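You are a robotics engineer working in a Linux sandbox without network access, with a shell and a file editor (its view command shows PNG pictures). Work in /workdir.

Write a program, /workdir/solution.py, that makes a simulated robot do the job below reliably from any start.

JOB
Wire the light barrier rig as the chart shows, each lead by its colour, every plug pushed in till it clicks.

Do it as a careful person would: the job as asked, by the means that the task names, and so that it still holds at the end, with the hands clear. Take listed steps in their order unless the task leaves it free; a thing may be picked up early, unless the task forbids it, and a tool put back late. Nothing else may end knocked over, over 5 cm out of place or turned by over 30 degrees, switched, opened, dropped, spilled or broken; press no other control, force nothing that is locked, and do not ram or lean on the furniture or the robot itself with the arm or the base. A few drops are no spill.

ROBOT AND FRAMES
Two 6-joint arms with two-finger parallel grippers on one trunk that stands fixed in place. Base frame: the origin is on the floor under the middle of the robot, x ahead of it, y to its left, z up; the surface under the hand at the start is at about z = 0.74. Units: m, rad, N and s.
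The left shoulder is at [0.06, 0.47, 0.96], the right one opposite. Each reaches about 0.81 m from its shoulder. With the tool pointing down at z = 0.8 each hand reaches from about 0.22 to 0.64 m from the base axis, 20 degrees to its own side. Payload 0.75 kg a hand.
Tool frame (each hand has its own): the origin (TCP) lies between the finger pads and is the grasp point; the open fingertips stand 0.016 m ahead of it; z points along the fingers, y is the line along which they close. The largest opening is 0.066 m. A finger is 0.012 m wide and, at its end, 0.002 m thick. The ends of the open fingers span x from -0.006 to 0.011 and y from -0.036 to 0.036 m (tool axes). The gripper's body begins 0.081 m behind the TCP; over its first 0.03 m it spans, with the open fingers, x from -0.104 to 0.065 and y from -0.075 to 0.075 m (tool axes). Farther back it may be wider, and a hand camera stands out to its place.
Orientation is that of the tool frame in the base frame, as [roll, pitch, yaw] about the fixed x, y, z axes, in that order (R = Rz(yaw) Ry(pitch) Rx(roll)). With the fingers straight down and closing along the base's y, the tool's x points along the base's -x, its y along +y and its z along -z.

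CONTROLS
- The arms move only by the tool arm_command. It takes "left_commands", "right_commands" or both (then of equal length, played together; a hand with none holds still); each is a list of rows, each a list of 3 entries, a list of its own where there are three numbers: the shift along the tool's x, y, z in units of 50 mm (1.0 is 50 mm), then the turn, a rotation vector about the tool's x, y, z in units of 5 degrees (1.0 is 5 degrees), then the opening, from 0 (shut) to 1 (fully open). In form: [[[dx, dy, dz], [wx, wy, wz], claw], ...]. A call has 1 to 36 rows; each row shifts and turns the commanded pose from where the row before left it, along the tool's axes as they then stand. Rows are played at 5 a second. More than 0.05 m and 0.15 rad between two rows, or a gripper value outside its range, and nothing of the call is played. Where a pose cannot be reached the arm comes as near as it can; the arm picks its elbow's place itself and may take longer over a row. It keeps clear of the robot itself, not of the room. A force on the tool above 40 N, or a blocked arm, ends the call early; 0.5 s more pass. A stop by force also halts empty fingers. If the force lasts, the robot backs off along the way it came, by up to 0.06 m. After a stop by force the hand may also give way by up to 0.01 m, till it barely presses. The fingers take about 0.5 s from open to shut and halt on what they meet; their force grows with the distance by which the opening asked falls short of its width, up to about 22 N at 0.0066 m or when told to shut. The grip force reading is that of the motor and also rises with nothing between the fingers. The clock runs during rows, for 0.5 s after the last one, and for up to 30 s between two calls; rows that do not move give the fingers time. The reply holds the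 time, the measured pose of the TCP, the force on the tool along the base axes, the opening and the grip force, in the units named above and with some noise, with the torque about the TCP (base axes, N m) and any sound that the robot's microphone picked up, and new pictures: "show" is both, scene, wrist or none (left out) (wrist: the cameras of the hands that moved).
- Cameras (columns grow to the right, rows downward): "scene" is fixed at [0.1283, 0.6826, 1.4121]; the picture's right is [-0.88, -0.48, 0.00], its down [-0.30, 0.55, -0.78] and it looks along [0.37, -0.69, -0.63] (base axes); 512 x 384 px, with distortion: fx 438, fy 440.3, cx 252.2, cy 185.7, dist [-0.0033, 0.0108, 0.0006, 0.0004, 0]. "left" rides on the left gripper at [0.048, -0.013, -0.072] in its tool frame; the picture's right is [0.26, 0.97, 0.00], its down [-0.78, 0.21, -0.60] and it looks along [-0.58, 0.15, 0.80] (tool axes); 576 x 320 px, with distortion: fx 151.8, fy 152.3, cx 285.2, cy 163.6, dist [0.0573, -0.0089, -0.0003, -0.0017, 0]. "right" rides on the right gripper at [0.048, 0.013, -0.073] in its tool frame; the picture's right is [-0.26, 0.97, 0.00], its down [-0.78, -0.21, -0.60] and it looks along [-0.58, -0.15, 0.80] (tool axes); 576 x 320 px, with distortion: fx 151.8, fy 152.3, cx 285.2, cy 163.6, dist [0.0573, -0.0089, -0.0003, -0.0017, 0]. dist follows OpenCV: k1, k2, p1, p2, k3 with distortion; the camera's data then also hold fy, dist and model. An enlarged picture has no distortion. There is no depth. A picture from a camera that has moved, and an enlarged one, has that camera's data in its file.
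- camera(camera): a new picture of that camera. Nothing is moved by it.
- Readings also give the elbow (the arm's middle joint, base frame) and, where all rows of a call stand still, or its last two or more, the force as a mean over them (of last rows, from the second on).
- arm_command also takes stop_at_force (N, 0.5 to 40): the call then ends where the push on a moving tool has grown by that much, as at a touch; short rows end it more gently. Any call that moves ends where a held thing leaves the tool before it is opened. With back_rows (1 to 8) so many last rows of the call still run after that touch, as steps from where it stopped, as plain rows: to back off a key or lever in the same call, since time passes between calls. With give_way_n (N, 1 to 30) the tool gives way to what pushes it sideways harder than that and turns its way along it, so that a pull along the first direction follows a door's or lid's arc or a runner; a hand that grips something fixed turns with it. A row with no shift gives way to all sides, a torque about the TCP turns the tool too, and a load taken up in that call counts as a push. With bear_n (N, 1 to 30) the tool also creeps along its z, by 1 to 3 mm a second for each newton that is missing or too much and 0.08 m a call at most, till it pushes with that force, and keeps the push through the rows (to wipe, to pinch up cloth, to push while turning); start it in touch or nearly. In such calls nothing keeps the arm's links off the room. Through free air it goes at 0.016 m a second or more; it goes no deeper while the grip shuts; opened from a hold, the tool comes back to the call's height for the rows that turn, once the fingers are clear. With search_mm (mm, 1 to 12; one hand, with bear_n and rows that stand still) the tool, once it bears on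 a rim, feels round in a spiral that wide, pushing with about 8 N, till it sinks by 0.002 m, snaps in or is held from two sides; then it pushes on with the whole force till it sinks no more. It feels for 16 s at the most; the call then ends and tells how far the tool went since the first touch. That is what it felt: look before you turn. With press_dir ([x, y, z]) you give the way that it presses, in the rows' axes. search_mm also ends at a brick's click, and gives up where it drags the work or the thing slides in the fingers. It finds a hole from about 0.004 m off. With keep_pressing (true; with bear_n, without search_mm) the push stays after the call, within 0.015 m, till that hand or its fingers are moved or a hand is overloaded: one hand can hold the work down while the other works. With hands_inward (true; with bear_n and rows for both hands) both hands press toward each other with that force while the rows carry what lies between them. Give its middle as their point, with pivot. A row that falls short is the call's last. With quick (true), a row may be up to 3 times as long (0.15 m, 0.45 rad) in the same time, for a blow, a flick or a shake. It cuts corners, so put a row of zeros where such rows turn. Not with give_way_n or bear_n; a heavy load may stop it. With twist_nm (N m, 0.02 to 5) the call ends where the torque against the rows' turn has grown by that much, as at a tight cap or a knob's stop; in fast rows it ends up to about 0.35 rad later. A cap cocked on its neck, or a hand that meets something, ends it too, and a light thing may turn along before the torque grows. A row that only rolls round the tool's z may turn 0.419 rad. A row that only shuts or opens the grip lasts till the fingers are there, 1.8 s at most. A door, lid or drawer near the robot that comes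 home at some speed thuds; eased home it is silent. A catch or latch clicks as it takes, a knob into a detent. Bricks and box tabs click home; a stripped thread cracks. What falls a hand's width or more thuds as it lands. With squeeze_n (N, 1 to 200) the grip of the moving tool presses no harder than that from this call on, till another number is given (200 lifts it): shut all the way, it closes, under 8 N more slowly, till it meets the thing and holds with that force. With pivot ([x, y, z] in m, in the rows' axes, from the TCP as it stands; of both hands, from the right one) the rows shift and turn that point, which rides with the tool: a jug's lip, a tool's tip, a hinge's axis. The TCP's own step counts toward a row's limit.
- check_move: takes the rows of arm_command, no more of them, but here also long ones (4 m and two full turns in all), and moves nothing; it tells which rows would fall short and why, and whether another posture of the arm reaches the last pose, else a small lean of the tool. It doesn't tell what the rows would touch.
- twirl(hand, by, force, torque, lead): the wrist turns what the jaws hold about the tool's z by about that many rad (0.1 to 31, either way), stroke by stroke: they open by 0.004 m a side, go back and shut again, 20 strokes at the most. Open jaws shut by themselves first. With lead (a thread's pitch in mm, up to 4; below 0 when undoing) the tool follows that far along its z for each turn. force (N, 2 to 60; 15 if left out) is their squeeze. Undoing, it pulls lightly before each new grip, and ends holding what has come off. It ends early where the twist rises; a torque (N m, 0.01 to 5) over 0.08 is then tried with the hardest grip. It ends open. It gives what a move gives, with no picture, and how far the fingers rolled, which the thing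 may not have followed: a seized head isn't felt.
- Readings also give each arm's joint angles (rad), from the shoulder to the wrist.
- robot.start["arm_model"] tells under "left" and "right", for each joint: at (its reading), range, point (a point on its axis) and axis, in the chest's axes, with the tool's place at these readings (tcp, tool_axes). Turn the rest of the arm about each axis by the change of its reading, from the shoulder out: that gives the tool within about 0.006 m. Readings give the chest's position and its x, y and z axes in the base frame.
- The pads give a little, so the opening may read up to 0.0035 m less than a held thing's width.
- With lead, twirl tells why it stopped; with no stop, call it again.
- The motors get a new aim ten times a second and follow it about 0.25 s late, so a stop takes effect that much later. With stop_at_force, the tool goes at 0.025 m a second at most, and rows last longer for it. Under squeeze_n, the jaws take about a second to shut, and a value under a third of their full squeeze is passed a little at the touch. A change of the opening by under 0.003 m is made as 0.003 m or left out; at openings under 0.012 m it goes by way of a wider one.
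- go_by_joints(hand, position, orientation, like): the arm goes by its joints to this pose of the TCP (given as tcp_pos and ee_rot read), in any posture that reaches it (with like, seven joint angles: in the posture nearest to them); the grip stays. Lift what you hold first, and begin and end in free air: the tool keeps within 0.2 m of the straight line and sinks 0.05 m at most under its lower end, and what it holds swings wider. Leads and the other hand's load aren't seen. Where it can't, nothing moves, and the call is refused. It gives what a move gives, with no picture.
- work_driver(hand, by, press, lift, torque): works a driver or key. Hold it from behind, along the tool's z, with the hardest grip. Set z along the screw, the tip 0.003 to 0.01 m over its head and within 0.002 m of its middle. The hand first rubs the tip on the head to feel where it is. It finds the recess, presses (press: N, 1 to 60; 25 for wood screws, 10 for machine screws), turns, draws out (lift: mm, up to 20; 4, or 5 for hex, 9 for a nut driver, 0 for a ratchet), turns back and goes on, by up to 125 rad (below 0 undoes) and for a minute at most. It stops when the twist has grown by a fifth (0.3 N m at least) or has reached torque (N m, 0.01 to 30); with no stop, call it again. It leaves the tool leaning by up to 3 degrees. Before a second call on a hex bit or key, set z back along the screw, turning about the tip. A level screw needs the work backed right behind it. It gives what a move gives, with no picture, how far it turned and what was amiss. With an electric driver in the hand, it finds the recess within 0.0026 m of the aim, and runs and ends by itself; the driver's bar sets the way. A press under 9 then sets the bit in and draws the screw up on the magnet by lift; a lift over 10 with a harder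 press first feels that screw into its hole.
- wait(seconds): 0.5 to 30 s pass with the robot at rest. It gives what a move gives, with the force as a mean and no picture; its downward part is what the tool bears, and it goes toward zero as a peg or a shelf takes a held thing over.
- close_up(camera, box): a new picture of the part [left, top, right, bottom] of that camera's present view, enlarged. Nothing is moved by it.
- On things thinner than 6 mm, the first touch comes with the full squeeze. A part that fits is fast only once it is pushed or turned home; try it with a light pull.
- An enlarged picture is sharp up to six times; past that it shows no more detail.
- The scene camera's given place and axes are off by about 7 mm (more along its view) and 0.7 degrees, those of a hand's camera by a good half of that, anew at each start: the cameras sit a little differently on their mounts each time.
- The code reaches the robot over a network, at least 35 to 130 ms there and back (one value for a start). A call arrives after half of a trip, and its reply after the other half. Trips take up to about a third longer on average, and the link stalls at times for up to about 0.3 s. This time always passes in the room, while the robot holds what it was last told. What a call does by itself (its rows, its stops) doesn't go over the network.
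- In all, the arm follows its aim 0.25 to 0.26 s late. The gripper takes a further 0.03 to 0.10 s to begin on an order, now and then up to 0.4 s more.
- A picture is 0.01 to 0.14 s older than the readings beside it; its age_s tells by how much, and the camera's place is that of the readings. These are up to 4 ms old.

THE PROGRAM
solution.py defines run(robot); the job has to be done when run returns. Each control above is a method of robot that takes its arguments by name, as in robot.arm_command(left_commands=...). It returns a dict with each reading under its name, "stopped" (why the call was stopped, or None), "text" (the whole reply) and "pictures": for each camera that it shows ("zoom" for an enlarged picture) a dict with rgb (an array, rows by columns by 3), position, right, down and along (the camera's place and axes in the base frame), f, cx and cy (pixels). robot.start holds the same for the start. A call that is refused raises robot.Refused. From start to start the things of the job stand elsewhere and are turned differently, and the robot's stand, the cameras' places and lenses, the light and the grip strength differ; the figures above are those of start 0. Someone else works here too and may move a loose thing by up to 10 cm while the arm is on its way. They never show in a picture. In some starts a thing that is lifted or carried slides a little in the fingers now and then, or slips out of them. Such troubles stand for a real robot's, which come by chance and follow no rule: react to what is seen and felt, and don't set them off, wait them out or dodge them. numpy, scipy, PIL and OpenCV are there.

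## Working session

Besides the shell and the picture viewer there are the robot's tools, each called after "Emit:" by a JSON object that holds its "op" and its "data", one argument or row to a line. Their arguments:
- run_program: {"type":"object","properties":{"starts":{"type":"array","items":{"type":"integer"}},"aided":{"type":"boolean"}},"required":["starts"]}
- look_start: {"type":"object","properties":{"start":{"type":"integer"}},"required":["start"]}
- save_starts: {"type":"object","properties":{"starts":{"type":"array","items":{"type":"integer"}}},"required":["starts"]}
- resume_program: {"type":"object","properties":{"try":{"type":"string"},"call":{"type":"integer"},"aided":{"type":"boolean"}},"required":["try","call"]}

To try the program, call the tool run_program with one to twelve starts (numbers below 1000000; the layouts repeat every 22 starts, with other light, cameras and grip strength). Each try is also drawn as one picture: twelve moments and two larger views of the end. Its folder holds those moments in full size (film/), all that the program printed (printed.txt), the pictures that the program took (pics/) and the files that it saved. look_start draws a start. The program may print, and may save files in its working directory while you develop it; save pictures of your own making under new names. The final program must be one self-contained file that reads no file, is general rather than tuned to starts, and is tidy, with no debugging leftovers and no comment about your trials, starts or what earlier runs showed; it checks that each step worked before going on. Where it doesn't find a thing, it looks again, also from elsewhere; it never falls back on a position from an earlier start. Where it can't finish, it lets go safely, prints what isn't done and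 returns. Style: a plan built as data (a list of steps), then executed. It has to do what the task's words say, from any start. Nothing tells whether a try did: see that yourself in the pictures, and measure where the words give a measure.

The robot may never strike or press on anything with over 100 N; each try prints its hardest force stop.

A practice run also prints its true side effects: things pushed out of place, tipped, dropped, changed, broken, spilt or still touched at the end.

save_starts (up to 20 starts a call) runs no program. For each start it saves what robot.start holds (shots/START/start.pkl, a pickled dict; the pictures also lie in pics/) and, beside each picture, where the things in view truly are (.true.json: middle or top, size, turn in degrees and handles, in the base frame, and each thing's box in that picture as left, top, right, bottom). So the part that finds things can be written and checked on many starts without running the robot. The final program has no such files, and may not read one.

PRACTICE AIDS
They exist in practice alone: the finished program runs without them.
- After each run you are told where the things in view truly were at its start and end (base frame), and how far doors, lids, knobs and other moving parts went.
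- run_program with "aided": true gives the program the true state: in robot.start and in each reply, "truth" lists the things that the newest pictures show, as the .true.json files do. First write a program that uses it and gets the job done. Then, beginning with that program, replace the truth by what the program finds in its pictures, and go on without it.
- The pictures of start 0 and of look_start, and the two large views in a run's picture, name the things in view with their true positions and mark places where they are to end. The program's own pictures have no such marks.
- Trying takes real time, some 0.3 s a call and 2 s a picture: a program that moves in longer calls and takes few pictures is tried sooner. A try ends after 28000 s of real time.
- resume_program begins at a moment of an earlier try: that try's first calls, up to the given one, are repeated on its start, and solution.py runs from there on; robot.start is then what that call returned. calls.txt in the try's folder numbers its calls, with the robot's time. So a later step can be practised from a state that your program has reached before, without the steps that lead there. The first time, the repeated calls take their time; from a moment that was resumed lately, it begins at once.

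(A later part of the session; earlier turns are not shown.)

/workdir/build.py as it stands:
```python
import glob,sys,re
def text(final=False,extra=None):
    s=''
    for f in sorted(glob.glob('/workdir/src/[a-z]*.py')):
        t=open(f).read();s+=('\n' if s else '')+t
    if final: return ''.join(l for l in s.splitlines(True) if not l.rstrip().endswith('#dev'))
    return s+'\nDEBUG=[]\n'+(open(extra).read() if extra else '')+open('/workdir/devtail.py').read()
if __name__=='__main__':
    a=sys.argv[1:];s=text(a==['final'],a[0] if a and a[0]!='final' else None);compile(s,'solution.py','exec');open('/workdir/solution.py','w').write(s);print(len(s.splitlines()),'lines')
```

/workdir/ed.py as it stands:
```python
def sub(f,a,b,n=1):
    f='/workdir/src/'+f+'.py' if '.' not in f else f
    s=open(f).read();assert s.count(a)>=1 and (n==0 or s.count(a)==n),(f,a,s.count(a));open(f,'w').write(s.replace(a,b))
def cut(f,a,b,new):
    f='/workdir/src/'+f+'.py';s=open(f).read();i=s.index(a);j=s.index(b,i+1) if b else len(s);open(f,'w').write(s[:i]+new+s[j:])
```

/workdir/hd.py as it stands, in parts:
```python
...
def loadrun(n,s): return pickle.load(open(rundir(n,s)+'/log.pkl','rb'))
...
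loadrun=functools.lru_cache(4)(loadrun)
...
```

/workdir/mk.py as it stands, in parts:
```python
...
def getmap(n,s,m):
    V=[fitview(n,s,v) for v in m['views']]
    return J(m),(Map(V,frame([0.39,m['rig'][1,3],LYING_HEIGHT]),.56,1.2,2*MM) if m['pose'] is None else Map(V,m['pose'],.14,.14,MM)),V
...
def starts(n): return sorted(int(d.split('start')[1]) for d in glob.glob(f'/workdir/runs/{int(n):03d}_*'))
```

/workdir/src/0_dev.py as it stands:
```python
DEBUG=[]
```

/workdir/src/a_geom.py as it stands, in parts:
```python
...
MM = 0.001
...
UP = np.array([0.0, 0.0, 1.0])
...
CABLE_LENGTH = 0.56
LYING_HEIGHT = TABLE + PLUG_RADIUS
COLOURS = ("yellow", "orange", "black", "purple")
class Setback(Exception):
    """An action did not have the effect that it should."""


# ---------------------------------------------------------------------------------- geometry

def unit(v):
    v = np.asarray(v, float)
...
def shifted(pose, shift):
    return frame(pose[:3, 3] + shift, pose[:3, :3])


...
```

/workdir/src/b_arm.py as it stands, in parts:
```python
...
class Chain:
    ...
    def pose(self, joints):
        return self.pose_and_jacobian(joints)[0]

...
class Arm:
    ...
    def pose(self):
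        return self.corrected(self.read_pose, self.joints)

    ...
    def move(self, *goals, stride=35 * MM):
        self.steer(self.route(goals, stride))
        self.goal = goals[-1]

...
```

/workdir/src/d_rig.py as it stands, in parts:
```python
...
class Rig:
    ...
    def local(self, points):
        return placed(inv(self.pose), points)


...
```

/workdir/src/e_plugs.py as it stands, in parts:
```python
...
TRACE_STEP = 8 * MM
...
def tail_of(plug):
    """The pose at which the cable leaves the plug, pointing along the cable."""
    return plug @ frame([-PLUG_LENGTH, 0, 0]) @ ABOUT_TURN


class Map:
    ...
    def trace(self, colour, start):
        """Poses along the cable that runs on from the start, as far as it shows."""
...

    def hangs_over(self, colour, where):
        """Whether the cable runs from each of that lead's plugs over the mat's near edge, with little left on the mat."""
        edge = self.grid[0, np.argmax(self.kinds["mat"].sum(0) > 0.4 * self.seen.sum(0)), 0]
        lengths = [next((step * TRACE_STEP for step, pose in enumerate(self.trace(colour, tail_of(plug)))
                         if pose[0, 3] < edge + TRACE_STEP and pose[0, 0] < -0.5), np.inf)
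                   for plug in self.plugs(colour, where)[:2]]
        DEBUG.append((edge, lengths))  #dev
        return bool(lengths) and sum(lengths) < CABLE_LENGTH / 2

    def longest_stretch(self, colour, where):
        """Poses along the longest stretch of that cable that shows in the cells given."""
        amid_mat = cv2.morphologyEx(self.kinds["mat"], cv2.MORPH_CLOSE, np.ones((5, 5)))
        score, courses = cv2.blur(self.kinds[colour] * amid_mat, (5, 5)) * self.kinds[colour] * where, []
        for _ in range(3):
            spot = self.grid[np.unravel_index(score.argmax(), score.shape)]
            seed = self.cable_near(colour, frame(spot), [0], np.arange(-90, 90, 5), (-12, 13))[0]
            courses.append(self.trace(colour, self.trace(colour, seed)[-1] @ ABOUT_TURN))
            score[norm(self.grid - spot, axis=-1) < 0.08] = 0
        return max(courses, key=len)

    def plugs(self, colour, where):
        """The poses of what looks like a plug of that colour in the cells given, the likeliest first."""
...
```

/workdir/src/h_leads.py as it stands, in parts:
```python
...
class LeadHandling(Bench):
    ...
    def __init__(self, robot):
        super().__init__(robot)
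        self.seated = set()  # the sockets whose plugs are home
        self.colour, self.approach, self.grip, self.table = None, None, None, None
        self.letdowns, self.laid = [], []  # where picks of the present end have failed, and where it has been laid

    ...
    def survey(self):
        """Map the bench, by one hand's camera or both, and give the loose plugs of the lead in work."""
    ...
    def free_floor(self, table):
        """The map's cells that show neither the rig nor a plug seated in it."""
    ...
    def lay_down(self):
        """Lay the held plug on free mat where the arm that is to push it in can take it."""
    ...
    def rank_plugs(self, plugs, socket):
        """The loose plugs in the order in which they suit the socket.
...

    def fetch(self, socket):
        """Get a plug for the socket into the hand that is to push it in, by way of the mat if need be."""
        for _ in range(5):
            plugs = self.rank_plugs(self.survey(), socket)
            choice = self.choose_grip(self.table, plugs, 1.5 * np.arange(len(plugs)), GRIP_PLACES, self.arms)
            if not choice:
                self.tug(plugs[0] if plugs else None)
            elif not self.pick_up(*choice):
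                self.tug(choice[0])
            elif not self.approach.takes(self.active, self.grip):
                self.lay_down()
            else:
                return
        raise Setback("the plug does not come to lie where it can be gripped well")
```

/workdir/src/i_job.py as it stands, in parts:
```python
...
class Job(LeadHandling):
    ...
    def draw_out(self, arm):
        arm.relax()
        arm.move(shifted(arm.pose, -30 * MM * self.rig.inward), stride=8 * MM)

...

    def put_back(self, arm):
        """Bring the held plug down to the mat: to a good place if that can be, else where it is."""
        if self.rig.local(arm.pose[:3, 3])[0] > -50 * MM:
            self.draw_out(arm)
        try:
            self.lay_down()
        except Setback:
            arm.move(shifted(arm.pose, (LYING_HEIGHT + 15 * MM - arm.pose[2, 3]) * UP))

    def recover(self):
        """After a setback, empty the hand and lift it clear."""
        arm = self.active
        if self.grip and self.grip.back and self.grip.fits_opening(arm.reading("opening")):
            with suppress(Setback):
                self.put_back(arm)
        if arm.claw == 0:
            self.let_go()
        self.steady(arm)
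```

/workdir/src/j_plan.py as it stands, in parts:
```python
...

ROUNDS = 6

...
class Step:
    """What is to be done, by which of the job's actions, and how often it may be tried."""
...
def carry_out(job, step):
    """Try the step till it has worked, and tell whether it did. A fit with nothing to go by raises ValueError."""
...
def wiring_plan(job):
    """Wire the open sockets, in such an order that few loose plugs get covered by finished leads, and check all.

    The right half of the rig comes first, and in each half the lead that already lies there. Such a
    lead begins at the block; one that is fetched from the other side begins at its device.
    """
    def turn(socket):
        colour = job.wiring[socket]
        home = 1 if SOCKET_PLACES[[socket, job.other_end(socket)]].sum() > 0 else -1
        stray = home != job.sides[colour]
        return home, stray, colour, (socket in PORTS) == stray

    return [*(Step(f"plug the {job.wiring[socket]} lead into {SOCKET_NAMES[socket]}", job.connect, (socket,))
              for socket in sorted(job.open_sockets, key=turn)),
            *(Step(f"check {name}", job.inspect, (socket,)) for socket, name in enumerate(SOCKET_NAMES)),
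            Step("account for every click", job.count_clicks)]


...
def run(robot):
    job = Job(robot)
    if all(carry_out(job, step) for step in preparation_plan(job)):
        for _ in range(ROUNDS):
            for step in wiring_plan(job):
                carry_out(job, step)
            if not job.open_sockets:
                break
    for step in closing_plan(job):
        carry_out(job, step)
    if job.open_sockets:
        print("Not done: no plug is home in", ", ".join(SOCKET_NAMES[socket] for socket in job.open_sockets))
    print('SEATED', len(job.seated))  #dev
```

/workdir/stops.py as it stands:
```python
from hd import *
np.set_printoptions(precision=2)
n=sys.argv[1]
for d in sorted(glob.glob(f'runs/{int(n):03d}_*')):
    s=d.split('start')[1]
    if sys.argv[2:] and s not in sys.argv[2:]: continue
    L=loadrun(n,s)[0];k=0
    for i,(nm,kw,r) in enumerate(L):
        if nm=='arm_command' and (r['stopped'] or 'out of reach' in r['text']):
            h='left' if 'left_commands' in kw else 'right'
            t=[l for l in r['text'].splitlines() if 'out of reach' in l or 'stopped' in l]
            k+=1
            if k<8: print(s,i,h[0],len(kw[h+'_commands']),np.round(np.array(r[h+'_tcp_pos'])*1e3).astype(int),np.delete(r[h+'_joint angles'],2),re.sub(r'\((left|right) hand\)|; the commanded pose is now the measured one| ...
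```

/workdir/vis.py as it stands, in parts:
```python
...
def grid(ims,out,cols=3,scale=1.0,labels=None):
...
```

```bash
cd /workdir && cat mk.py res.py devtail.py ed.py net.py brief.py maps.py; ls runs | tail -30
```

```text
from hd import *
import hd
class J(Job):
    def __init__(s,m):
        s.rig=Rig.__new__(Rig);s.rig.pose=m['rig'];s.seated=m['seated'];s.wiring=tuple('yellow orange orange yellow purple black black purple'.split())
def getmap(n,s,m):
    V=[fitview(n,s,v) for v in m['views']]
    return J(m),(Map(V,frame([0.39,m['rig'][1,3],LYING_HEIGHT]),.56,1.2,2*MM) if m['pose'] is None else Map(V,m['pose'],.14,.14,MM)),V
def mapat(n,s,call): 
    m=next(m for m in loadrun(n,s)[2] if m['call']==call);return (m,*getmap(n,s,m))
def starts(n): return sorted(int(d.split('start')[1]) for d in glob.glob(f'/workdir/runs/{int(n):03d}_*'))
"""python res.py RUN START CALL 'sockets' -> builds a resuming solution.py"""
from mk import *
import subprocess
n,s,c=map(int,sys.argv[1:4]);L,F,M=loadrun(n,s);m=next(m for m in M if m['call']>=c)
cal={l.split()[1]:[[float(x)*1e-3 for x in g.split()] for g in re.findall(r'\[(.*?)\]',l)[:2]] for l in open(rundir(n,s)+'/out.txt') if l.startswith('CAL')}
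for h in cal:
    A=Arm(Fake(L[0][2]),h);W=[f['view'] for f in F if f['side']==h][::5][-12:]
    def mis(x):
        A.joint_errors,A.mount_twist=x[:6],x[6:]
        return np.concatenate([np.r_[twist_between(A.corrected(v['read_tool'],v['joints']),v['tool']),twist_between(v['tool']@A.mount_error()@inv(v['read_tool'])@v['read_pose'],v['pose'])] for v in W])
    r=least_squares(mis,np.ravel(cal[h]));print(h,r.cost);cal[h]=r.x.reshape(2,6).tolist()
gain={f['side']:f['gain'].tolist() for f in F}
st={k:v for k,v in L[0][2].items() if k not in('pictures','text','truth')}
st['pictures']={h:{k:(np.asarray(v).tolist()) for k,v in L[0][2]['pictures'][h].items() if k!='rgb'} for h in('left','right')}
import json
open('x1.py','w').write(f'''
import json
START=json.loads({json.dumps(st,default=lambda x:np.asarray(x).tolist())!r})
def run(robot):
    now_=robot.start
    for p in START['pictures'].values(): p['rgb']=np.zeros((320,576,3))
    robot.start=START;job=Job(robot)
    job.rig=Rig.__new__(Rig);job.rig.pose=np.array({m['rig'].tolist()});job.seated={m['seated'] or 'set()'}
    job.wiring=tuple('yellow orange orange yellow purple black black purple'.split())
    for arm in job.arms:
        arm.reply=now_;arm.joint_errors,arm.mount_twist=map(np.array,{cal}[arm.side]);arm.colour_gain=np.array({gain}[arm.side]);arm.anchor()
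    job.active=min(job.arms,key=lambda a:abs(a.pose[1,3]))
    for k in {[int(x) for x in sys.argv[4]]}: carry_out(job,Step('x',job.connect,(k,),3))
    print('SEATED',job.seated)
''')
subprocess.run(['python','build.py','x1.py'])


# ---- development harness
import sys, pickle, time, traceback
np.set_printoptions(suppress=True, linewidth=220, precision=1)
LOG = []; FITS = []
class Recorder:
    def __init__(s, robot):
        s.robot = robot; s.start = robot.start; s.Refused = robot.Refused; LOG.append(('start', {}, robot.start))
    def __getattr__(s, name):
        def call(**kw):
            r = getattr(s.robot, name)(**kw)
            q = dict(r); q['pictures'] = {k: {a: b for a, b in p.items() if a != 'rgb'} for k, p in (r.get('pictures') or {}).items()}
            LOG.append((name, kw, q))
            if r.get('stopped') or r.get('heard') or 'out of reach' in r['text']:
                print('   !!', len(LOG) - 1, r.get('stopped'), r.get('heard'), 'OUT OF REACH' if 'out of reach' in r['text'] else '')
            return r
        return call
def now():
    return '[%d t=%.0f]' % (len(LOG) - 1, next(r['clock'] for _, _, r in LOG[::-1] if 'clock' in r))
def truth_of(colour, pose):
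    c = placed(pose, [-.0325, 0, 0])
    T = [np.array(t['centre']) for t in LOG[-1][2].get('truth') or [] if t['name'] == colour + ' plug']
    return min(((t - c) @ pose[:3, :3] * 1e3 for t in T), key=norm, default=None)
MAPS = []
def note_map(job, views, colour, pose=None):
    T = {(t['name'], tuple(t['centre'])) for v in views for t in LOG[v.call][2].get('truth') or [] if 'plug' in t['name']}
    MAPS.append(dict(views=[dict(view={n: x for n, x in vars(v).items() if n not in ('rgb', 'arm')}, gain=v.arm.colour_gain) for v in views],
                     colour=colour, pose=pose, rig=job.rig.pose, seated=set(job.seated), truth=T, call=len(LOG) - 1))
def _wrap(f):
    def g(view, *a, **k):
        DEBUG.clear(); r = f(view, *a, **k)
        d = {n: v for n, v in vars(view).items() if n not in ('rgb', 'arm')}
        FITS.append(dict(f=f.__name__, view=d, gain=view.arm.colour_gain, side=view.arm.side, a=a, k=k, r=r))
        return r
    return g
_zoom = Arm.zoom
def zoom(s, box):
    v = _zoom(s, box); v.call = len(LOG) - 1; return v
Arm.zoom = zoom
fit_plug = _wrap(fit_plug); fit_ring = _wrap(fit_ring)
_run = run
def run(robot):
    if 'REPLAY' not in globals(): sys.stdout = open('out.txt', 'w', buffering=1)
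    t = time.time()
    try: _run(Recorder(robot))
    except Exception: traceback.print_exc(file=sys.stdout)
    finally:
        print('END', now(), 'real %.0f cpu %.0f' % (time.time() - t, time.process_time()))
        if 'REPLAY' not in globals(): pickle.dump((LOG, FITS, MAPS), open('log.pkl', 'wb'))
def sub(f,a,b,n=1):
    f='/workdir/src/'+f+'.py' if '.' not in f else f
    s=open(f).read();assert s.count(a)>=1 and (n==0 or s.count(a)==n),(f,a,s.count(a));open(f,'w').write(s.replace(a,b))
def cut(f,a,b,new):
    f='/workdir/src/'+f+'.py';s=open(f).read();i=s.index(a);j=s.index(b,i+1) if b else len(s);open(f,'w').write(s[:i]+new+s[j:])
import sys,glob,re
for n in sys.argv[1:]:
  for f in sorted(glob.glob(f'runs/{int(n):03d}_*/out.txt')):
    t=open(f).read();h=' '.join(l for l in t.splitlines() if '!!' in l)
    print(f.split('/')[1],'%d-%d'%(h.count('snap'),h.count('pop')),{k:t.count(k) for k in('TUG','SETBACK','MISS','JAM','HANGS','DOUBT','RELOOK','Traceback','Could','Not done') if k in t},re.search(r'END \[(\d+)',t).group(1))
import sys,re,glob
def brief(f,only=None):
    o='';on=only is None
    for l in open(f):
        w=l.split()
        if not w: continue
        if w[0]=='SOCKET':
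            on=only is None or w[1] in only
            if on:o+='\n%s%s %s:'%(w[1],w[2][0],w[3][0])
            continue
        if not on and w[0]!='END': continue
        if w[0]=='survey': o+=' m%s'%w[-2][1:]+''.join('(%d,%d,%d)'%tuple(map(float,x.split(','))) for x in re.findall(r'\[(-?[\d.]+, -?[\d.]+, -?\d+)\]',l) if only)
        elif w[0]=='grip': v=[float(x) for x in re.findall(r'\[(.*?)\]',l)[0].split()];g=' %s%d'%(w[1][0].upper(),v[0])+('/%d/%d/%d'%tuple(v[1:]) if v[1:]!=[20,0,0] else '')+(' c'+w[-1] if float(w[-1])>.04 else '')
        elif w[0]=='down': o+=g
        elif w[0]=='lay': v=re.findall(r'-?[\d.]+',l);o+=' lay(%d,%d,%d)'%tuple(map(float,v[:3]))+(' mat'+v[3] if float(v[3])<.97 else '')
        elif w[0]=='HOIST': o+=' H'+w[2].strip('].')
        elif w[0]=='SETBACK': o+=' !'+('' if 'stopped' in l else '_'.join(x for x in w[1:-2] if x not in('the','plug','is','it','was','can','at'))[:22])+w[-2]+']'
        elif w[0]=='!!': o+=' <'+('40N' if 'limit' in l else 'LOST' if 'left the tool' in l else 'BLOCKED' if 'blocked' in l else ' '.join(x for x in w[2:] if x!='None')[:70])+'>'
        elif w[0][0].isupper() and w[0] not in('CAL','CHART','F','Could') or 'Error' in l: o+=' '+l.strip()
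    if not only: o=re.sub(r'\n(\d\w) \w:( m\d+)+ [LR][23]\d(/20/-?8/0)? <snap>',r' \1+',o)
    return o
if __name__=='__main__':
  for a in sys.argv[2:] or ['*']:
    s,*only=a.split(':')
    for f in sorted(glob.glob(f'runs/{int(sys.argv[1]):03d}_start{s}/out.txt')): print('==',f.split('/')[1],brief(f,only[0] if only else None))
from hd import *
import os
if os.path.exists('v/a.png'):os.remove('v/a.png')
ims=[];lab=[]
for a in sys.argv[4:]:
    s,r=a.split(':')
    for k in r.split(','):
        k=min((int(f.split('map')[1][:-4]) for f in glob.glob(rundir(sys.argv[3],s)+'/map*.jpg')),key=lambda c:abs(c-int(k)))
        im=cv2.imread(rundir(sys.argv[3],s)+'/map%03d.jpg'%int(k))[...,::-1]
        ims.append(np.ascontiguousarray(np.rot90(im)));lab.append(f'{s}:{k}')
vis.grid(ims,'v/a.png',int(sys.argv[1]),float(sys.argv[2]),lab)
031_start74
031_start76
031_start80
031_start81
032_start67
032_start68
032_start70
032_start75
032_start77
032_start78
032_start79
032_start82
032_start83
032_start84
032_start86
032_start91
033_start86
034_start79
035_start102
035_start107
035_start108
035_start87
035_start88
035_start89
035_start90
035_start93
035_start94
035_start95
035_start96
035_start98
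```

```bash
cd /workdir && cat > t20.py <<'E'
from mk import *
import sys
for n in map(int,sys.argv[1:]):
  for s in starts(n):
    M=[m for m in loadrun(n,s)[2] if m['pose'] is None][:24]
    o=''
    for m in M:
        job,T,V=getmap(n,s,m)
        for c in COLOURS:
            if any(job.wiring[k]==c for k in job.seated): continue
            DEBUG.clear()
            if T.hangs_over(c,job.free_floor(T)): o+=' %d:%s%s%s'%(m['call'],c[0],'*' if c==m['colour'] else '',np.round(np.array(DEBUG[-1][1])*1e3).astype(int).tolist())
    print(n,s,len(M),o,flush=True)
E
(timeout 560 python t20.py 35 27 > /tmp/a.txt 2>&1 &) ; timeout 560 python t20.py 32 31 > /tmp/b.txt 2>&1; sleep 5; cat /tmp/a.txt /tmp/b.txt
```

```text
35 87 24  348:b*[128, 112]
35 88 15 
35 89 18 
35 90 13 
35 93 24  201:y[32, 32] 256:y[24, 32]
32 67 15 
32 68 16 
32 70 14 
32 75 15 
32 77 24  201:b*[192, 80] 476:o*[136] 486:o*[128]
32 78 17 
32 79 15  197:y[112, 96]
32 82 14 
```

```bash
cd /workdir && python maps.py 2 1.3 35 93:201,256 87:348 && cp v/a.png v/b.png && python maps.py 2 1.3 32 77:201,476 79:197 && python brief.py 35 93 | cut -c1-1500 | head -8; python brief.py 32 77 79
```

```text
== 035_start93  m89 SIDES [1, -1, 1, -1] 4p+
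7p r: m137 R34 DRAW49 <snap>
6b r: m177 L31 lay(395,-60,-50) m201 R31 DRAW46 MISS <snap>
5b r: m256 L31 lay(395,0,25) <thud, thud, thud, thud> m280 R25 <40N>
3y l: m322 m332 TUG 1 0.28 !no_hand_get_yellow_lea[332]
3y l: m341 m351 TUG 1 0.28 !no_hand_get_yellow_lea[351]
3y l: m360 m370 TUG 1 0.28 !no_hand_get_yellow_lea[370]
3y l: m379 m389 TUG 1 0.28 !no_hand_get_yellow_lea[389]
== 032_start77  m89 SIDES [1, -1, 1, -1] 4p+ 7p+
6b r: m176 L31 lay(380,-60,-25) m201 R25 <snap>
5b r: m241 L31 lay(410,-45,0) mat0.93 m265 R16 lay(455,-90,25) m289 R84/0/0/0 lay(365,-30,50) m312 R31 <snap> 3y+
0y l: m389 L28 DRAW43 <snap>
1o l: m430 R16/-15/-17/0 c0.08 ![440]
1o l: m451 R72 DRAW35 lay(425,75,25) m476 m486 L25 c0.11 !does_not_sit_right_in_[496] lay(425,120,0)
1o l: m511 m521 L40 c0.05 DRAW55 <snap>
2o l: m562 m572 TUG 63 0.06 R0 PULL [ 268 -121] [ 444 -198] 0.10 DRAW75 m594 R46/0/-8/0 c0.12 DRAW61 lay(365,60,50) m619 R46/0/0/0 c0.15 !fingers_did_not_close_[627]
2o l: m639 TUG 36 0.00 R0/0/-8/0 PULL [267  -5] [ 364 -160] 0.06 DRAW4 m661 R16 c0.05 DRAW31 lay(395,90,50) m685 L46/0/0/0 lay(395,120,25) m709 L72/0/0/0 DRAW52 lay(365,15,0) m733 L28 <snap> EMPTY 6
6b r: m791 R31 MISS <snap> SEATED 8 END [854 t=925] real 1550 cpu 101
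== 032_start79  m86 SIDES [1, -1, 1, -1] 4p+ 7p+
6b r: m173 L31 lay(350,-15,-25) m197 R31 <snap>
5b r: m235 L31 lay(440,60,25) m259 R31 <snap>
3y l: m297 L34 c0.05 DRAW49 <thud> RELOOK <snap> 0y+
1o l: m379 R31/0/0/0 DRAW46 lay(335,60,50) m404 L31 <snap>
2o l: m444 m454 TUG 70 0.00 L0/0/0/0 PULL [392  26] [282 318] 0.06 DRAW75 <40N> ![465]
2o l: m479 NOROOM TUG 70 0.00 L0/0/0/0 PULL [318 114] [442 218] 0.10 DRAW60 m503 L40 <snap> HANGS 1 JAM HANGS 5 JAM HANGS 6 JAM SEATED 8 END [608 t=675] real 1215 cpu 64
```

View /workdir/v/b.png

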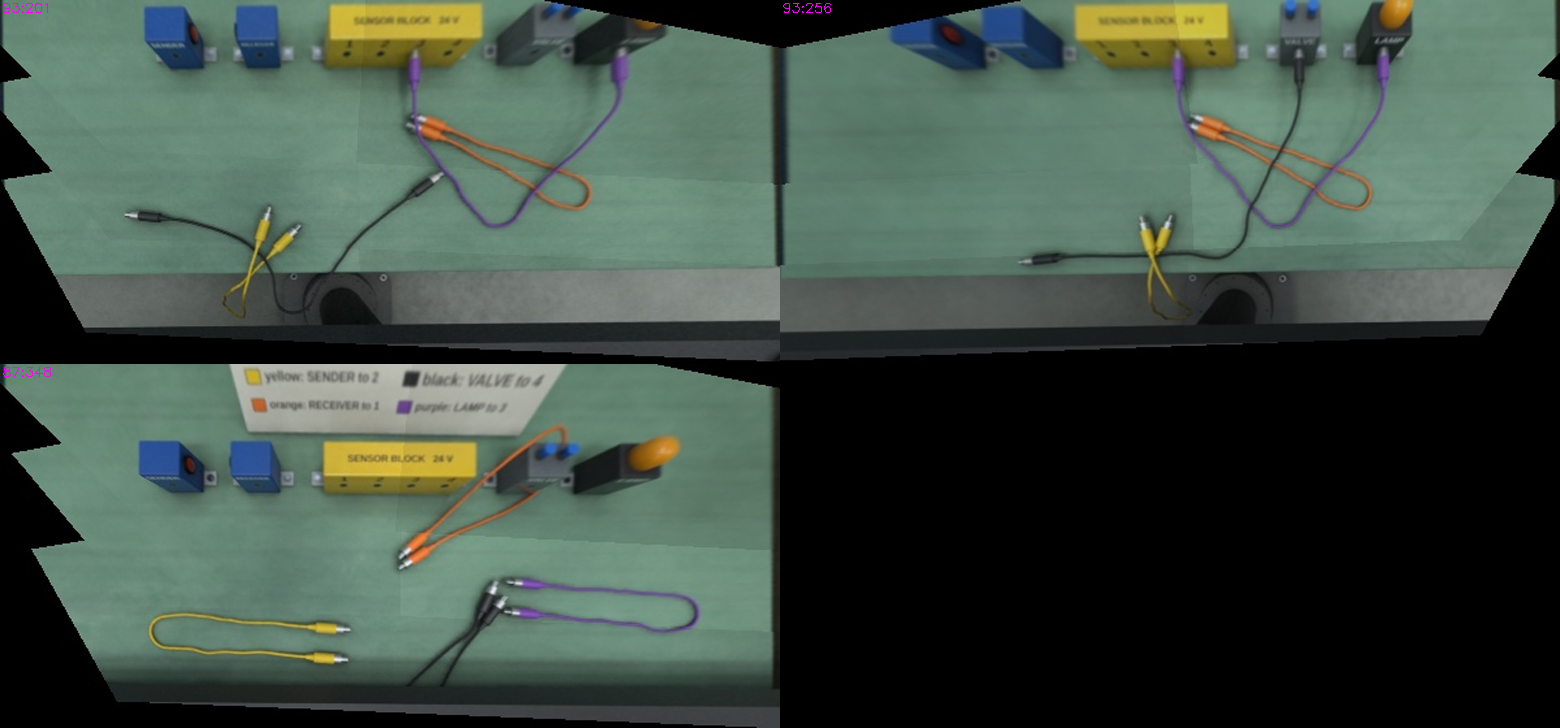

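View /workdir/v/a.png

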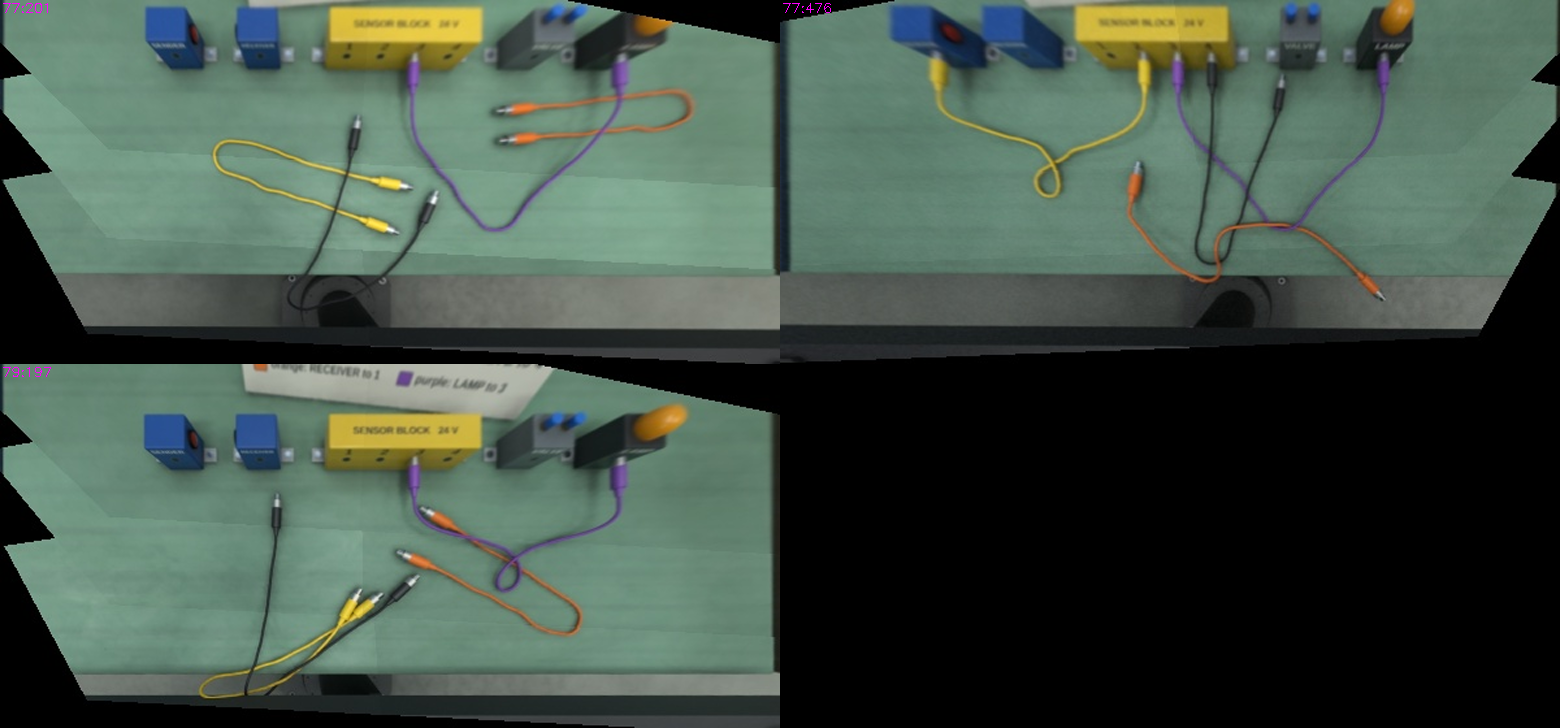

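```bash
cd /workdir && python brief.py 35 108:012 | cut -c1-700; python brief.py 32 86:012 | cut -c1-600; python stops.py 35 | tail -12; python maps.py 2 1.3 35 108:525,556
```

```text
== 035_start108 
0y l: m413(488,108,-15) <OUT OF REACH> !left_hand_fell_short[418]
0y l: m429(488,108,-15) L72/20/8/0 DRAW87 lay(395,45,0) m453(362,43,-22) L72/0/0/0 DRAW52 lay(380,90,-25) m477(354,107,-30) L31 <snap>
1o l: m517(374,-64,52)(458,-167,-128) !lead_not_where_seen[520]
1o l: m529(375,-61,45)(477,-147,38) R16 DRAW31 lay(395,90,50) <40N> ![539] lay(395,60,25) <40N>
1o l: m557(343,-146,112)(485,-147,38) R72/0/0/0 DRAW127+ lay(365,90,50) m581(352,68,52)(488,-150,7) L25 !does_not_sit_right_in_[592] lay(425,180,0)
1o l: m607(390,188,-15)(411,-177,-67) L31 RELOOK <snap>
2o l: m648(391,-178,-90) R16 lay(365,15,-25) m672(324,7,-22) L25 <snap> HANGS 5 <BLOCKED> JAM SEATED 8 END [746 t=888] real 1552 cpu 105
== 032_start86 
0y l: m427 m437 TUG 36 0.27 L0/30/0/0 PULL [225  75] [408 280] 0.30 DRAW75 m462(335,-17,-112) L31 DRAW46 <snap>
1o l: m501(397,-96,45)(452,-131,60) R78/0/0/0 DRAW93 lay(395,75,50) <40N> ![512] lay(365,90,50) <40N>
1o l: m530(408,-170,52)(381,-173,38) R16/0/0/0 c0.14 lay(365,-30,0) m553(376,-129,-15)(334,-32,23) L31 <snap>
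2o l: m593(389,-135,-45) R31 lay(410,45,0) m617(350,21,-98) L31 DRAW46 MISS <snap> HANGS 3 JAM HANGS 4 <40N> JAM EMPTY 7 END [857 t=940] real 1430 cpu 96
102 642 r 35 [404  25 925] [ 1.21  0.87  0.87 -0.87  1.36 -1.97] stopped in row 18 : the force on the tool passed its limit at 40 N 
108 418 l 22 [446 115 797] [ 0.9   0.81  1.27 -0.48  1.12  3.06] left hand out of reach, approached as far as the arm can: row 17 (row 17: joint 6 at its end (1 is at the shoulder); short by 0.003 m and 0.122 rad)
108 539 r 28 [ 337 -138  951] [ 0.89  0.11  1.84 -0.04  0.87  0.12] stopped in row 12 : the force on the tool passed its limit at 40 N 
108 542 r 20 [ 338 -148  971] [ 0.88  0.08  1.8  -0.06  0.97  0.13] stopped in row 5 : the force on the tool passed its limit at 40 N 
108 733 r 1 [495  -9 785] [ 0.87  0.99  0.95 -0.25  0.86  1.08] stopped in row 1 : the arm was blocked
87 1065 l 21 [338 118 783] [ 0.9   0.85  1.24  0.01  1.46 -3.06] left hand out of reach, approached as far as the arm can: row 16 (row 16: joint 6 at its end (1 is at the shoulder); short by 0.003 m and 0.105 rad)
87 3552 l 2 [321  48 760] [1.   0.8  1.37 0.05 1.02 1.87] stopped in row 1 : the force on the tool passed its limit at 40 N 
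88 144 r 1 [544 -12 786] [0.74 1.   0.96 0.1  0.64 0.69] stopped in row 1 : the force on the tool passed its limit at 40 N 
93 306 r 1 [556 -65 786] [ 0.72  1.02  0.86 -0.15  0.92  0.78] stopped in row 1 : the force on the tool passed its limit at 40 N 
93 594 l 20 [305 -20 879] [ 1.15  0.53  1.46 -0.16  0.79  0.14] stopped in row 7 : the held thing left the tool
95 331 l 1 [542  37 782] [0.72 0.95 1.07 0.06 0.59 0.74] stopped in row 1 : the arm was blocked
```

View /workdir/v/a.png

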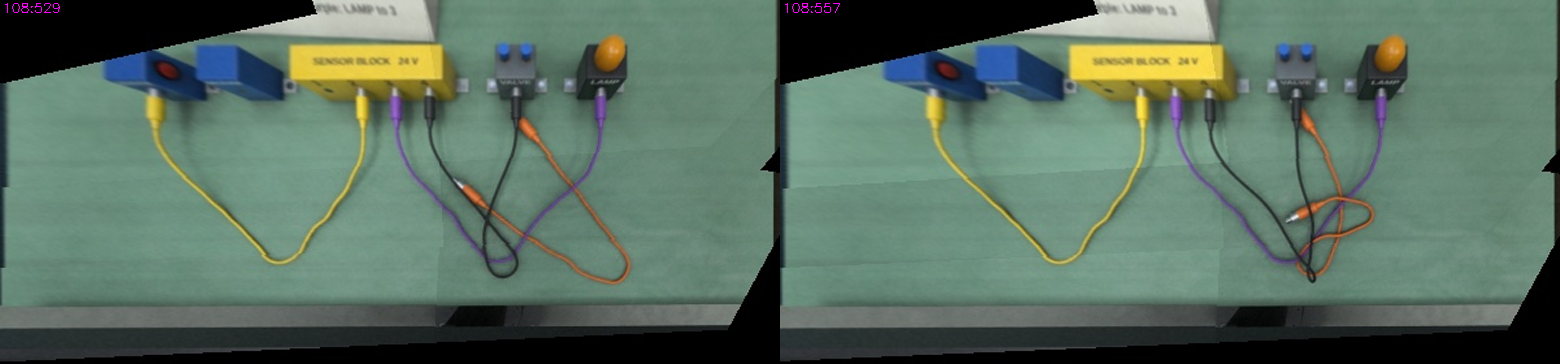

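```bash
cd /workdir && cat > e2.py <<'E'
from ed import *
cut('i_job','    def put_back(self, arm):','    def recover(self):','''    def put_back(self, arm):
        """Bring the held plug down to the mat: to a good place, or straight down if it has caught on the way."""
        if at_rig := self.rig.local(arm.pose[:3, 3])[0] > -50 * MM:
            self.draw_out(arm)
        if at_rig or not arm.adrift:
            with suppress(Setback):
                return self.lay_down()
        arm.move(shifted(arm.pose, (LYING_HEIGHT + 15 * MM - arm.pose[2, 3]) * UP))

''')
sub('a_geom','''    """An action did not have the effect that it should."""
''','''    """An action did not have the effect that it should."""


class ChangeOfPlan(Exception):
    """Something has been seen that calls for another order of the steps."""
''')
sub('e_plugs','sum(lengths) < CABLE_LENGTH / 2','sum(lengths) < CABLE_LENGTH / 3')
sub('h_leads','''        self.colour, self.approach, self.grip''','''        self.urgent = set()  # the leads that have been seen in danger of sliding off the table
        self.colour, self.approach, self.grip''')
sub('h_leads','''    def fetch(self, socket):''','''    def mind_the_edge(self):
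        """Break off if another lead, which no socket holds yet, has come to hang over the table's edge."""
        for colour in set(COLOURS) - {self.colour, *self.urgent, *(self.wiring[socket] for socket in self.seated)}:
            if self.table.hangs_over(colour, self.free_floor(self.table)):
                print('URGENT', colour, DEBUG[-1])  #dev
                self.urgent.add(colour)
                raise ChangeOfPlan

    def fetch(self, socket):''')
sub('h_leads','''            plugs = self.rank_plugs(self.survey(), socket)
''','''            plugs = self.rank_plugs(self.survey(), socket)
            self.mind_the_edge()
''')
sub('j_plan','''    The right half of the rig comes first, and in each half the lead that already lies there. Such a
    lead begins at the block; one that is fetched from the other side begins at its device.
''','''    After any urgent lead comes the right half of the rig, and in each half first the lead that already lies
    there. Such a lead begins at the block; one that is fetched from the other side begins at its device.
''')
sub('j_plan','return home, stray, colour,','return colour not in job.urgent, home, stray, colour,')
sub('j_plan','''            for step in wiring_plan(job):
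                carry_out(job, step)
''','''            with suppress(ChangeOfPlan):
                for step in wiring_plan(job):
                    carry_out(job, step)
''')
sub('j_plan','ROUNDS = 6','ROUNDS = 7')
# resume harness: whole plan if sockets == 'all'
sub('res.py',"    for k in {[int(x) for x in sys.argv[4]]}: carry_out(job,Step('x',job.connect,(k,),3))\n","""    job.sides=dict(zip(COLOURS,[1,-1,1,-1]));only={[int(x) for x in sys.argv[4]]}
    for _ in range(3):
        with suppress(ChangeOfPlan):
            for st in wiring_plan(job):
                if st.action==job.connect and st.arguments[0] in only: carry_out(job,st)
            break
""")
E
python e2.py && python brief.py 35 93:65 | cut -c1-400 | head -5; sed -n '190,196p' runs/035_start93/calls.txt | cut -c1-120; python res.py 35 93 192 0356
```

```text
== 035_start93 
6b r: m177(421,83,-67)(377,71,-67) L31 lay(395,-60,-50) m201(386,-42,-52)(338,389,82) R31 DRAW46 MISS <snap>
5b r: m256(270,215,98) L31 lay(395,0,25) <thud, thud, thud, thud> m280(364,-14,30) R25 <40N> END [1521 t=1724] real 2689 cpu 345
190 208.3 s arm_command
191 209.5 s arm_command
192 210.9 s arm_command
193 213.9 s arm_command
194 214.1 s close_up
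195 214.2 s close_up
196 215.4 s arm_command
1726 lines
left 0.001698631942630228
right 5.567787753896254e-05
```

Emit:
{"op": "resume_program", "data": {
  "try": "035_start93",
  "call": 192
}}

```text
start 93: the program ran to its end; ended at 792 s after 497 calls; force stops 2, the hardest at 40 N; side effects: black lead a on the floor; picture: runs/036_start93/film.png
truly, at the start (base frame, m): yellow lead middle [0.296, 0.335, 0.744]; yellow plug middle [0.324, 0.178, 0.747], turned -167.0 degrees; yellow plug middle [0.368, 0.192, 0.747], turned 140.0 degrees; orange lead middle [0.402, -0.197, 0.743]; orange plug middle [0.446, -0.043, 0.747], turned 146.0 degrees; orange plug middle [0.487, -0.062, 0.747], turned 143.0 degrees; black lead middle [0.353, 0.224, 0.743]; black plug middle [0.377, 0.065, 0.747], turned 180.0 degrees; black plug middle [0.421, 0.079, 0.747], turned -174.0 degrees; purple lead middle [0.367, -0.316, 0.744]; purple plug middle [0.318, -0.163, 0.747], turned 150.0 degrees; purple plug middle [0.365, -0.157, 0.747], turned 13.0 degrees
truly, at the end (base frame, m): yellow lead middle [0.507, 0.186, 0.777]; yellow plug middle [0.545, 0.325, 0.776], turned -91.0 degrees; yellow plug middle [0.544, 0.035, 0.776], turned 87.0 degrees; orange lead middle [0.407, -0.191, 0.743]; orange plug middle [0.465, -0.043, 0.747], turned 68.0 degrees; black lead middle [0.146, 0.302, 0.019]; black plug middle [0.233, 0.224, 0.008], turned 175.0 degrees; black plug middle [0.137, 0.099, 0.053], turned 2.0 degrees; purple lead middle [0.408, -0.158, 0.755]; purple plug middle [0.545, -0.014, 0.776], turned 88.0 degrees; purple plug middle [0.545, -0.305, 0.776], turned 95.0 degrees
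```

```bash
cd /workdir && python brief.py 36 93:0356 | cut -c1-500 | head -9; ls runs/036_start93/map*|head -9|sed 's/.*map//;s/.jpg//'|tr '\n' ','>/tmp/l; python maps.py 2 1.3 36 93:$(sed 's/,$//' /tmp/l | cut -d, -f1-6)
```

```text
== 036_start93 
6b r: m11(338,391,82)(378,-48,-52) URGENT yellow (np.float64(0.24300000000000002), [0.04, 0.04])
3y l: m20(297,172,-45)(318,207,-15) L28/20/-8/0 MISS <40N> JAM MISS MISS !did_not_click[91] lay(425,60,0) EMPTY 3
3y l: m108(374,300,60)(380,45,7) L25 c0.11 RELOOK MISS RELOOK MISS RELOOK MISS <40N> JAM !did_not_click[181] lay(425,0,0) EMPTY 3
3y l: m202(340,329,75)(382,-12,0) L25 <thud> MISS <snap>
0y l: m254 m264 TUG 39 0.25 L0/0/0/0 PULL [307  11] [618  36 955] [477 219] 0.33 DRAW75 <thud, thud, thud> m288(384,-13,-165)(516,119,105) R16/0/-8/0 lay(365,-60,-25) m313(361,7,68) L31/20/-8/0 DRAW27 <snap>
6b r: m354 m364 TUG 12 0.23 !no_hand_get_black_lead[364]
6b r: m373 m383(234,-10,0) TUG 70 0.00 !no_hand_get_black_lead[383]
6b r: m392 m402 TUG 57 0.05 !no_hand_get_black_lead[402]
```

View /workdir/v/a.png

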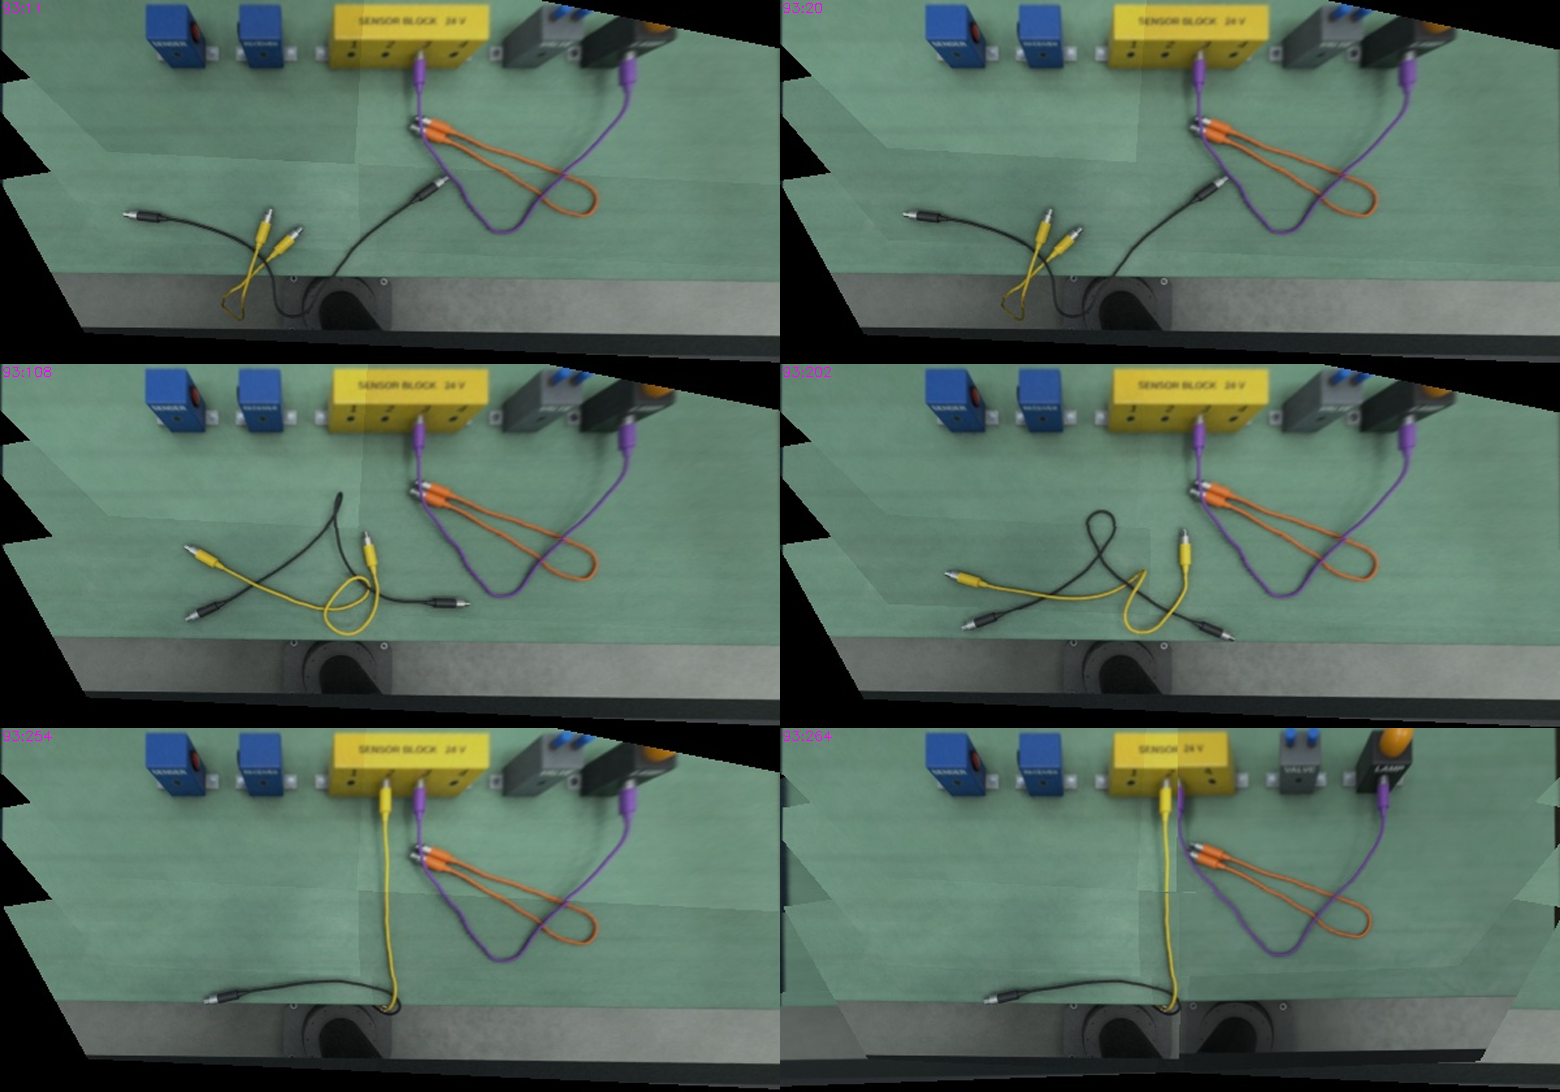

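```bash
cd /workdir && cat > e2.py <<'E'
from ed import *
cut('e_plugs','    def hangs_over(self','    def longest_stretch','''    def hangs_over(self, colour, where):
        """Whether one of that lead's plugs, or most of its cable, hangs over the mat's near edge."""
        edge = self.grid[0, np.argmax(self.kinds["mat"].sum(0) > 0.4 * self.seen.sum(0)), 0]
        lengths = [next((step * TRACE_STEP for step, pose in enumerate(self.trace(colour, tail_of(plug)))
                         if pose[0, 3] < edge + TRACE_STEP and pose[0, 0] < -0.5), np.inf)
                   for plug in self.plugs(colour, where)[:2]]
        DEBUG.append((edge, lengths))  #dev
        return sum(lengths) < (0, CABLE_LENGTH, CABLE_LENGTH / 3)[len(lengths)]

''')
sub('h_leads','self.urgent = set()  # the leads that have been seen in danger of sliding off the table','self.urgency = Counter()  # above zero for leads that were seen in danger of sliding off the table')
sub('h_leads','*self.urgent,','*self.urgency,')
sub('h_leads','self.urgent.add(colour)','self.urgency[colour] = len(self.urgency) + 1')
sub('j_plan','colour not in job.urgent,','-job.urgency[colour],')
sub('res.py',"W=[f['view'] for f in F if f['side']==h][::5][-12:]","W=[f['view'] for f in F if f['side']==h and f['view']['call']>M[0]['call']][::3][-12:]+[v['view'] for q in M for v in q['views'][::2] if L[v['view']['call']][1]['camera']==h][:6]")
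E
python e2.py && python res.py 35 93 192 0356
```

```text
1726 lines
left 4.228102234836426e-25
right 1.5053085282428941e-18
```

Emit:
{"op": "resume_program", "data": {
  "try": "035_start93",
  "call": 192
}}

```text
start 93: the program ran to its end; ended at 608 s after 329 calls; force stops 0; side effects: black lead a on the floor; picture: runs/037_start93/film.png
truly, at the start (base frame, m): yellow lead middle [0.296, 0.335, 0.744]; yellow plug middle [0.324, 0.178, 0.747], turned -167.0 degrees; yellow plug middle [0.368, 0.192, 0.747], turned 140.0 degrees; orange lead middle [0.402, -0.197, 0.743]; orange plug middle [0.446, -0.043, 0.747], turned 146.0 degrees; orange plug middle [0.487, -0.062, 0.747], turned 143.0 degrees; black lead middle [0.353, 0.224, 0.743]; black plug middle [0.377, 0.065, 0.747], turned 180.0 degrees; black plug middle [0.421, 0.079, 0.747], turned -174.0 degrees; purple lead middle [0.367, -0.316, 0.744]; purple plug middle [0.318, -0.163, 0.747], turned 150.0 degrees; purple plug middle [0.365, -0.157, 0.747], turned 13.0 degrees
truly, at the end (base frame, m): yellow lead middle [0.427, 0.179, 0.763]; yellow plug middle [0.545, 0.325, 0.777], turned -100.0 degrees; orange lead middle [0.407, -0.191, 0.743]; orange plug middle [0.465, -0.043, 0.747], turned 19.0 degrees; orange plug middle [0.478, -0.051, 0.747], turned 155.0 degrees; black lead middle [0.327, -0.142, 0.017]; black plug middle [0.249, -0.071, 0.043], turned -32.0 degrees; black plug middle [0.139, -0.131, 0.053], turned -73.0 degrees; purple lead middle [0.408, -0.157, 0.755]; purple plug middle [0.545, -0.014, 0.776], turned 88.0 degrees; purple plug middle [0.545, -0.305, 0.776], turned 95.0 degrees; wiring chart middle [0.808, 0.064, 0.873],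 turned -85.0 degrees
```

```bash
cd /workdir && python brief.py 37 93:0356 | cut -c1-500 | head -7; ls runs/037_start93/map*|head -9|sed 's/.*map//;s/.jpg//'|tr '\n' ','>/tmp/l; python maps.py 2 1.3 37 93:$(sed 's/,$//' /tmp/l | cut -d, -f2-5); grep -n -B3 -A2 thud runs/037_start93/out.txt | cut -c1-170 | head -30
```

```text
== 037_start93 
6b r: m11(386,-42,-52)(338,389,82) URGENT yellow (np.float64(0.251), [0.032, 0.032])
3y l: m20(301,174,-45)(320,209,-15) L31/20/-17/0 lay(425,90,-25) m43(430,336,30)(405,98,-45) NOROOM TUG 69 0.00 L0/0/0/0 PULL [371 133] [321 197] 0.02 DRAW75 m67(350,164,-52)(420,335,15)(230,303,165) L31 <snap>
0y l: m104(418,283,75) URGENT black (np.float64(0.251), [0.528])
6b r: m113(327,405,90) m123(327,405,90) L31 lay(395,0,25) <thud, thud> m147 m157 TUG 58 0.05 !no_hand_get_black_lead[157]
6b r: m166 m176(236,-8,0) TUG 7 0.00 !no_hand_get_black_lead[176]
6b r: m185 m195 TUG 57 0.05 !no_hand_get_black_lead[195]
58-   down 12 [-3.3 -0.5 12. ]   down 4 [-0.5 -0.8  3.4]   down 0 [-0.4 -0.9  1.7]
59-  opening 13.4 27.6
60-  lay [395.   0.] 25 mat 1.00 [132 t=381]
61:   !! 137 None thud, thud 
62- survey left black [-74.6] [] [147 t=400]
63- survey right black [-74.6] [] [157 t=411]
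```

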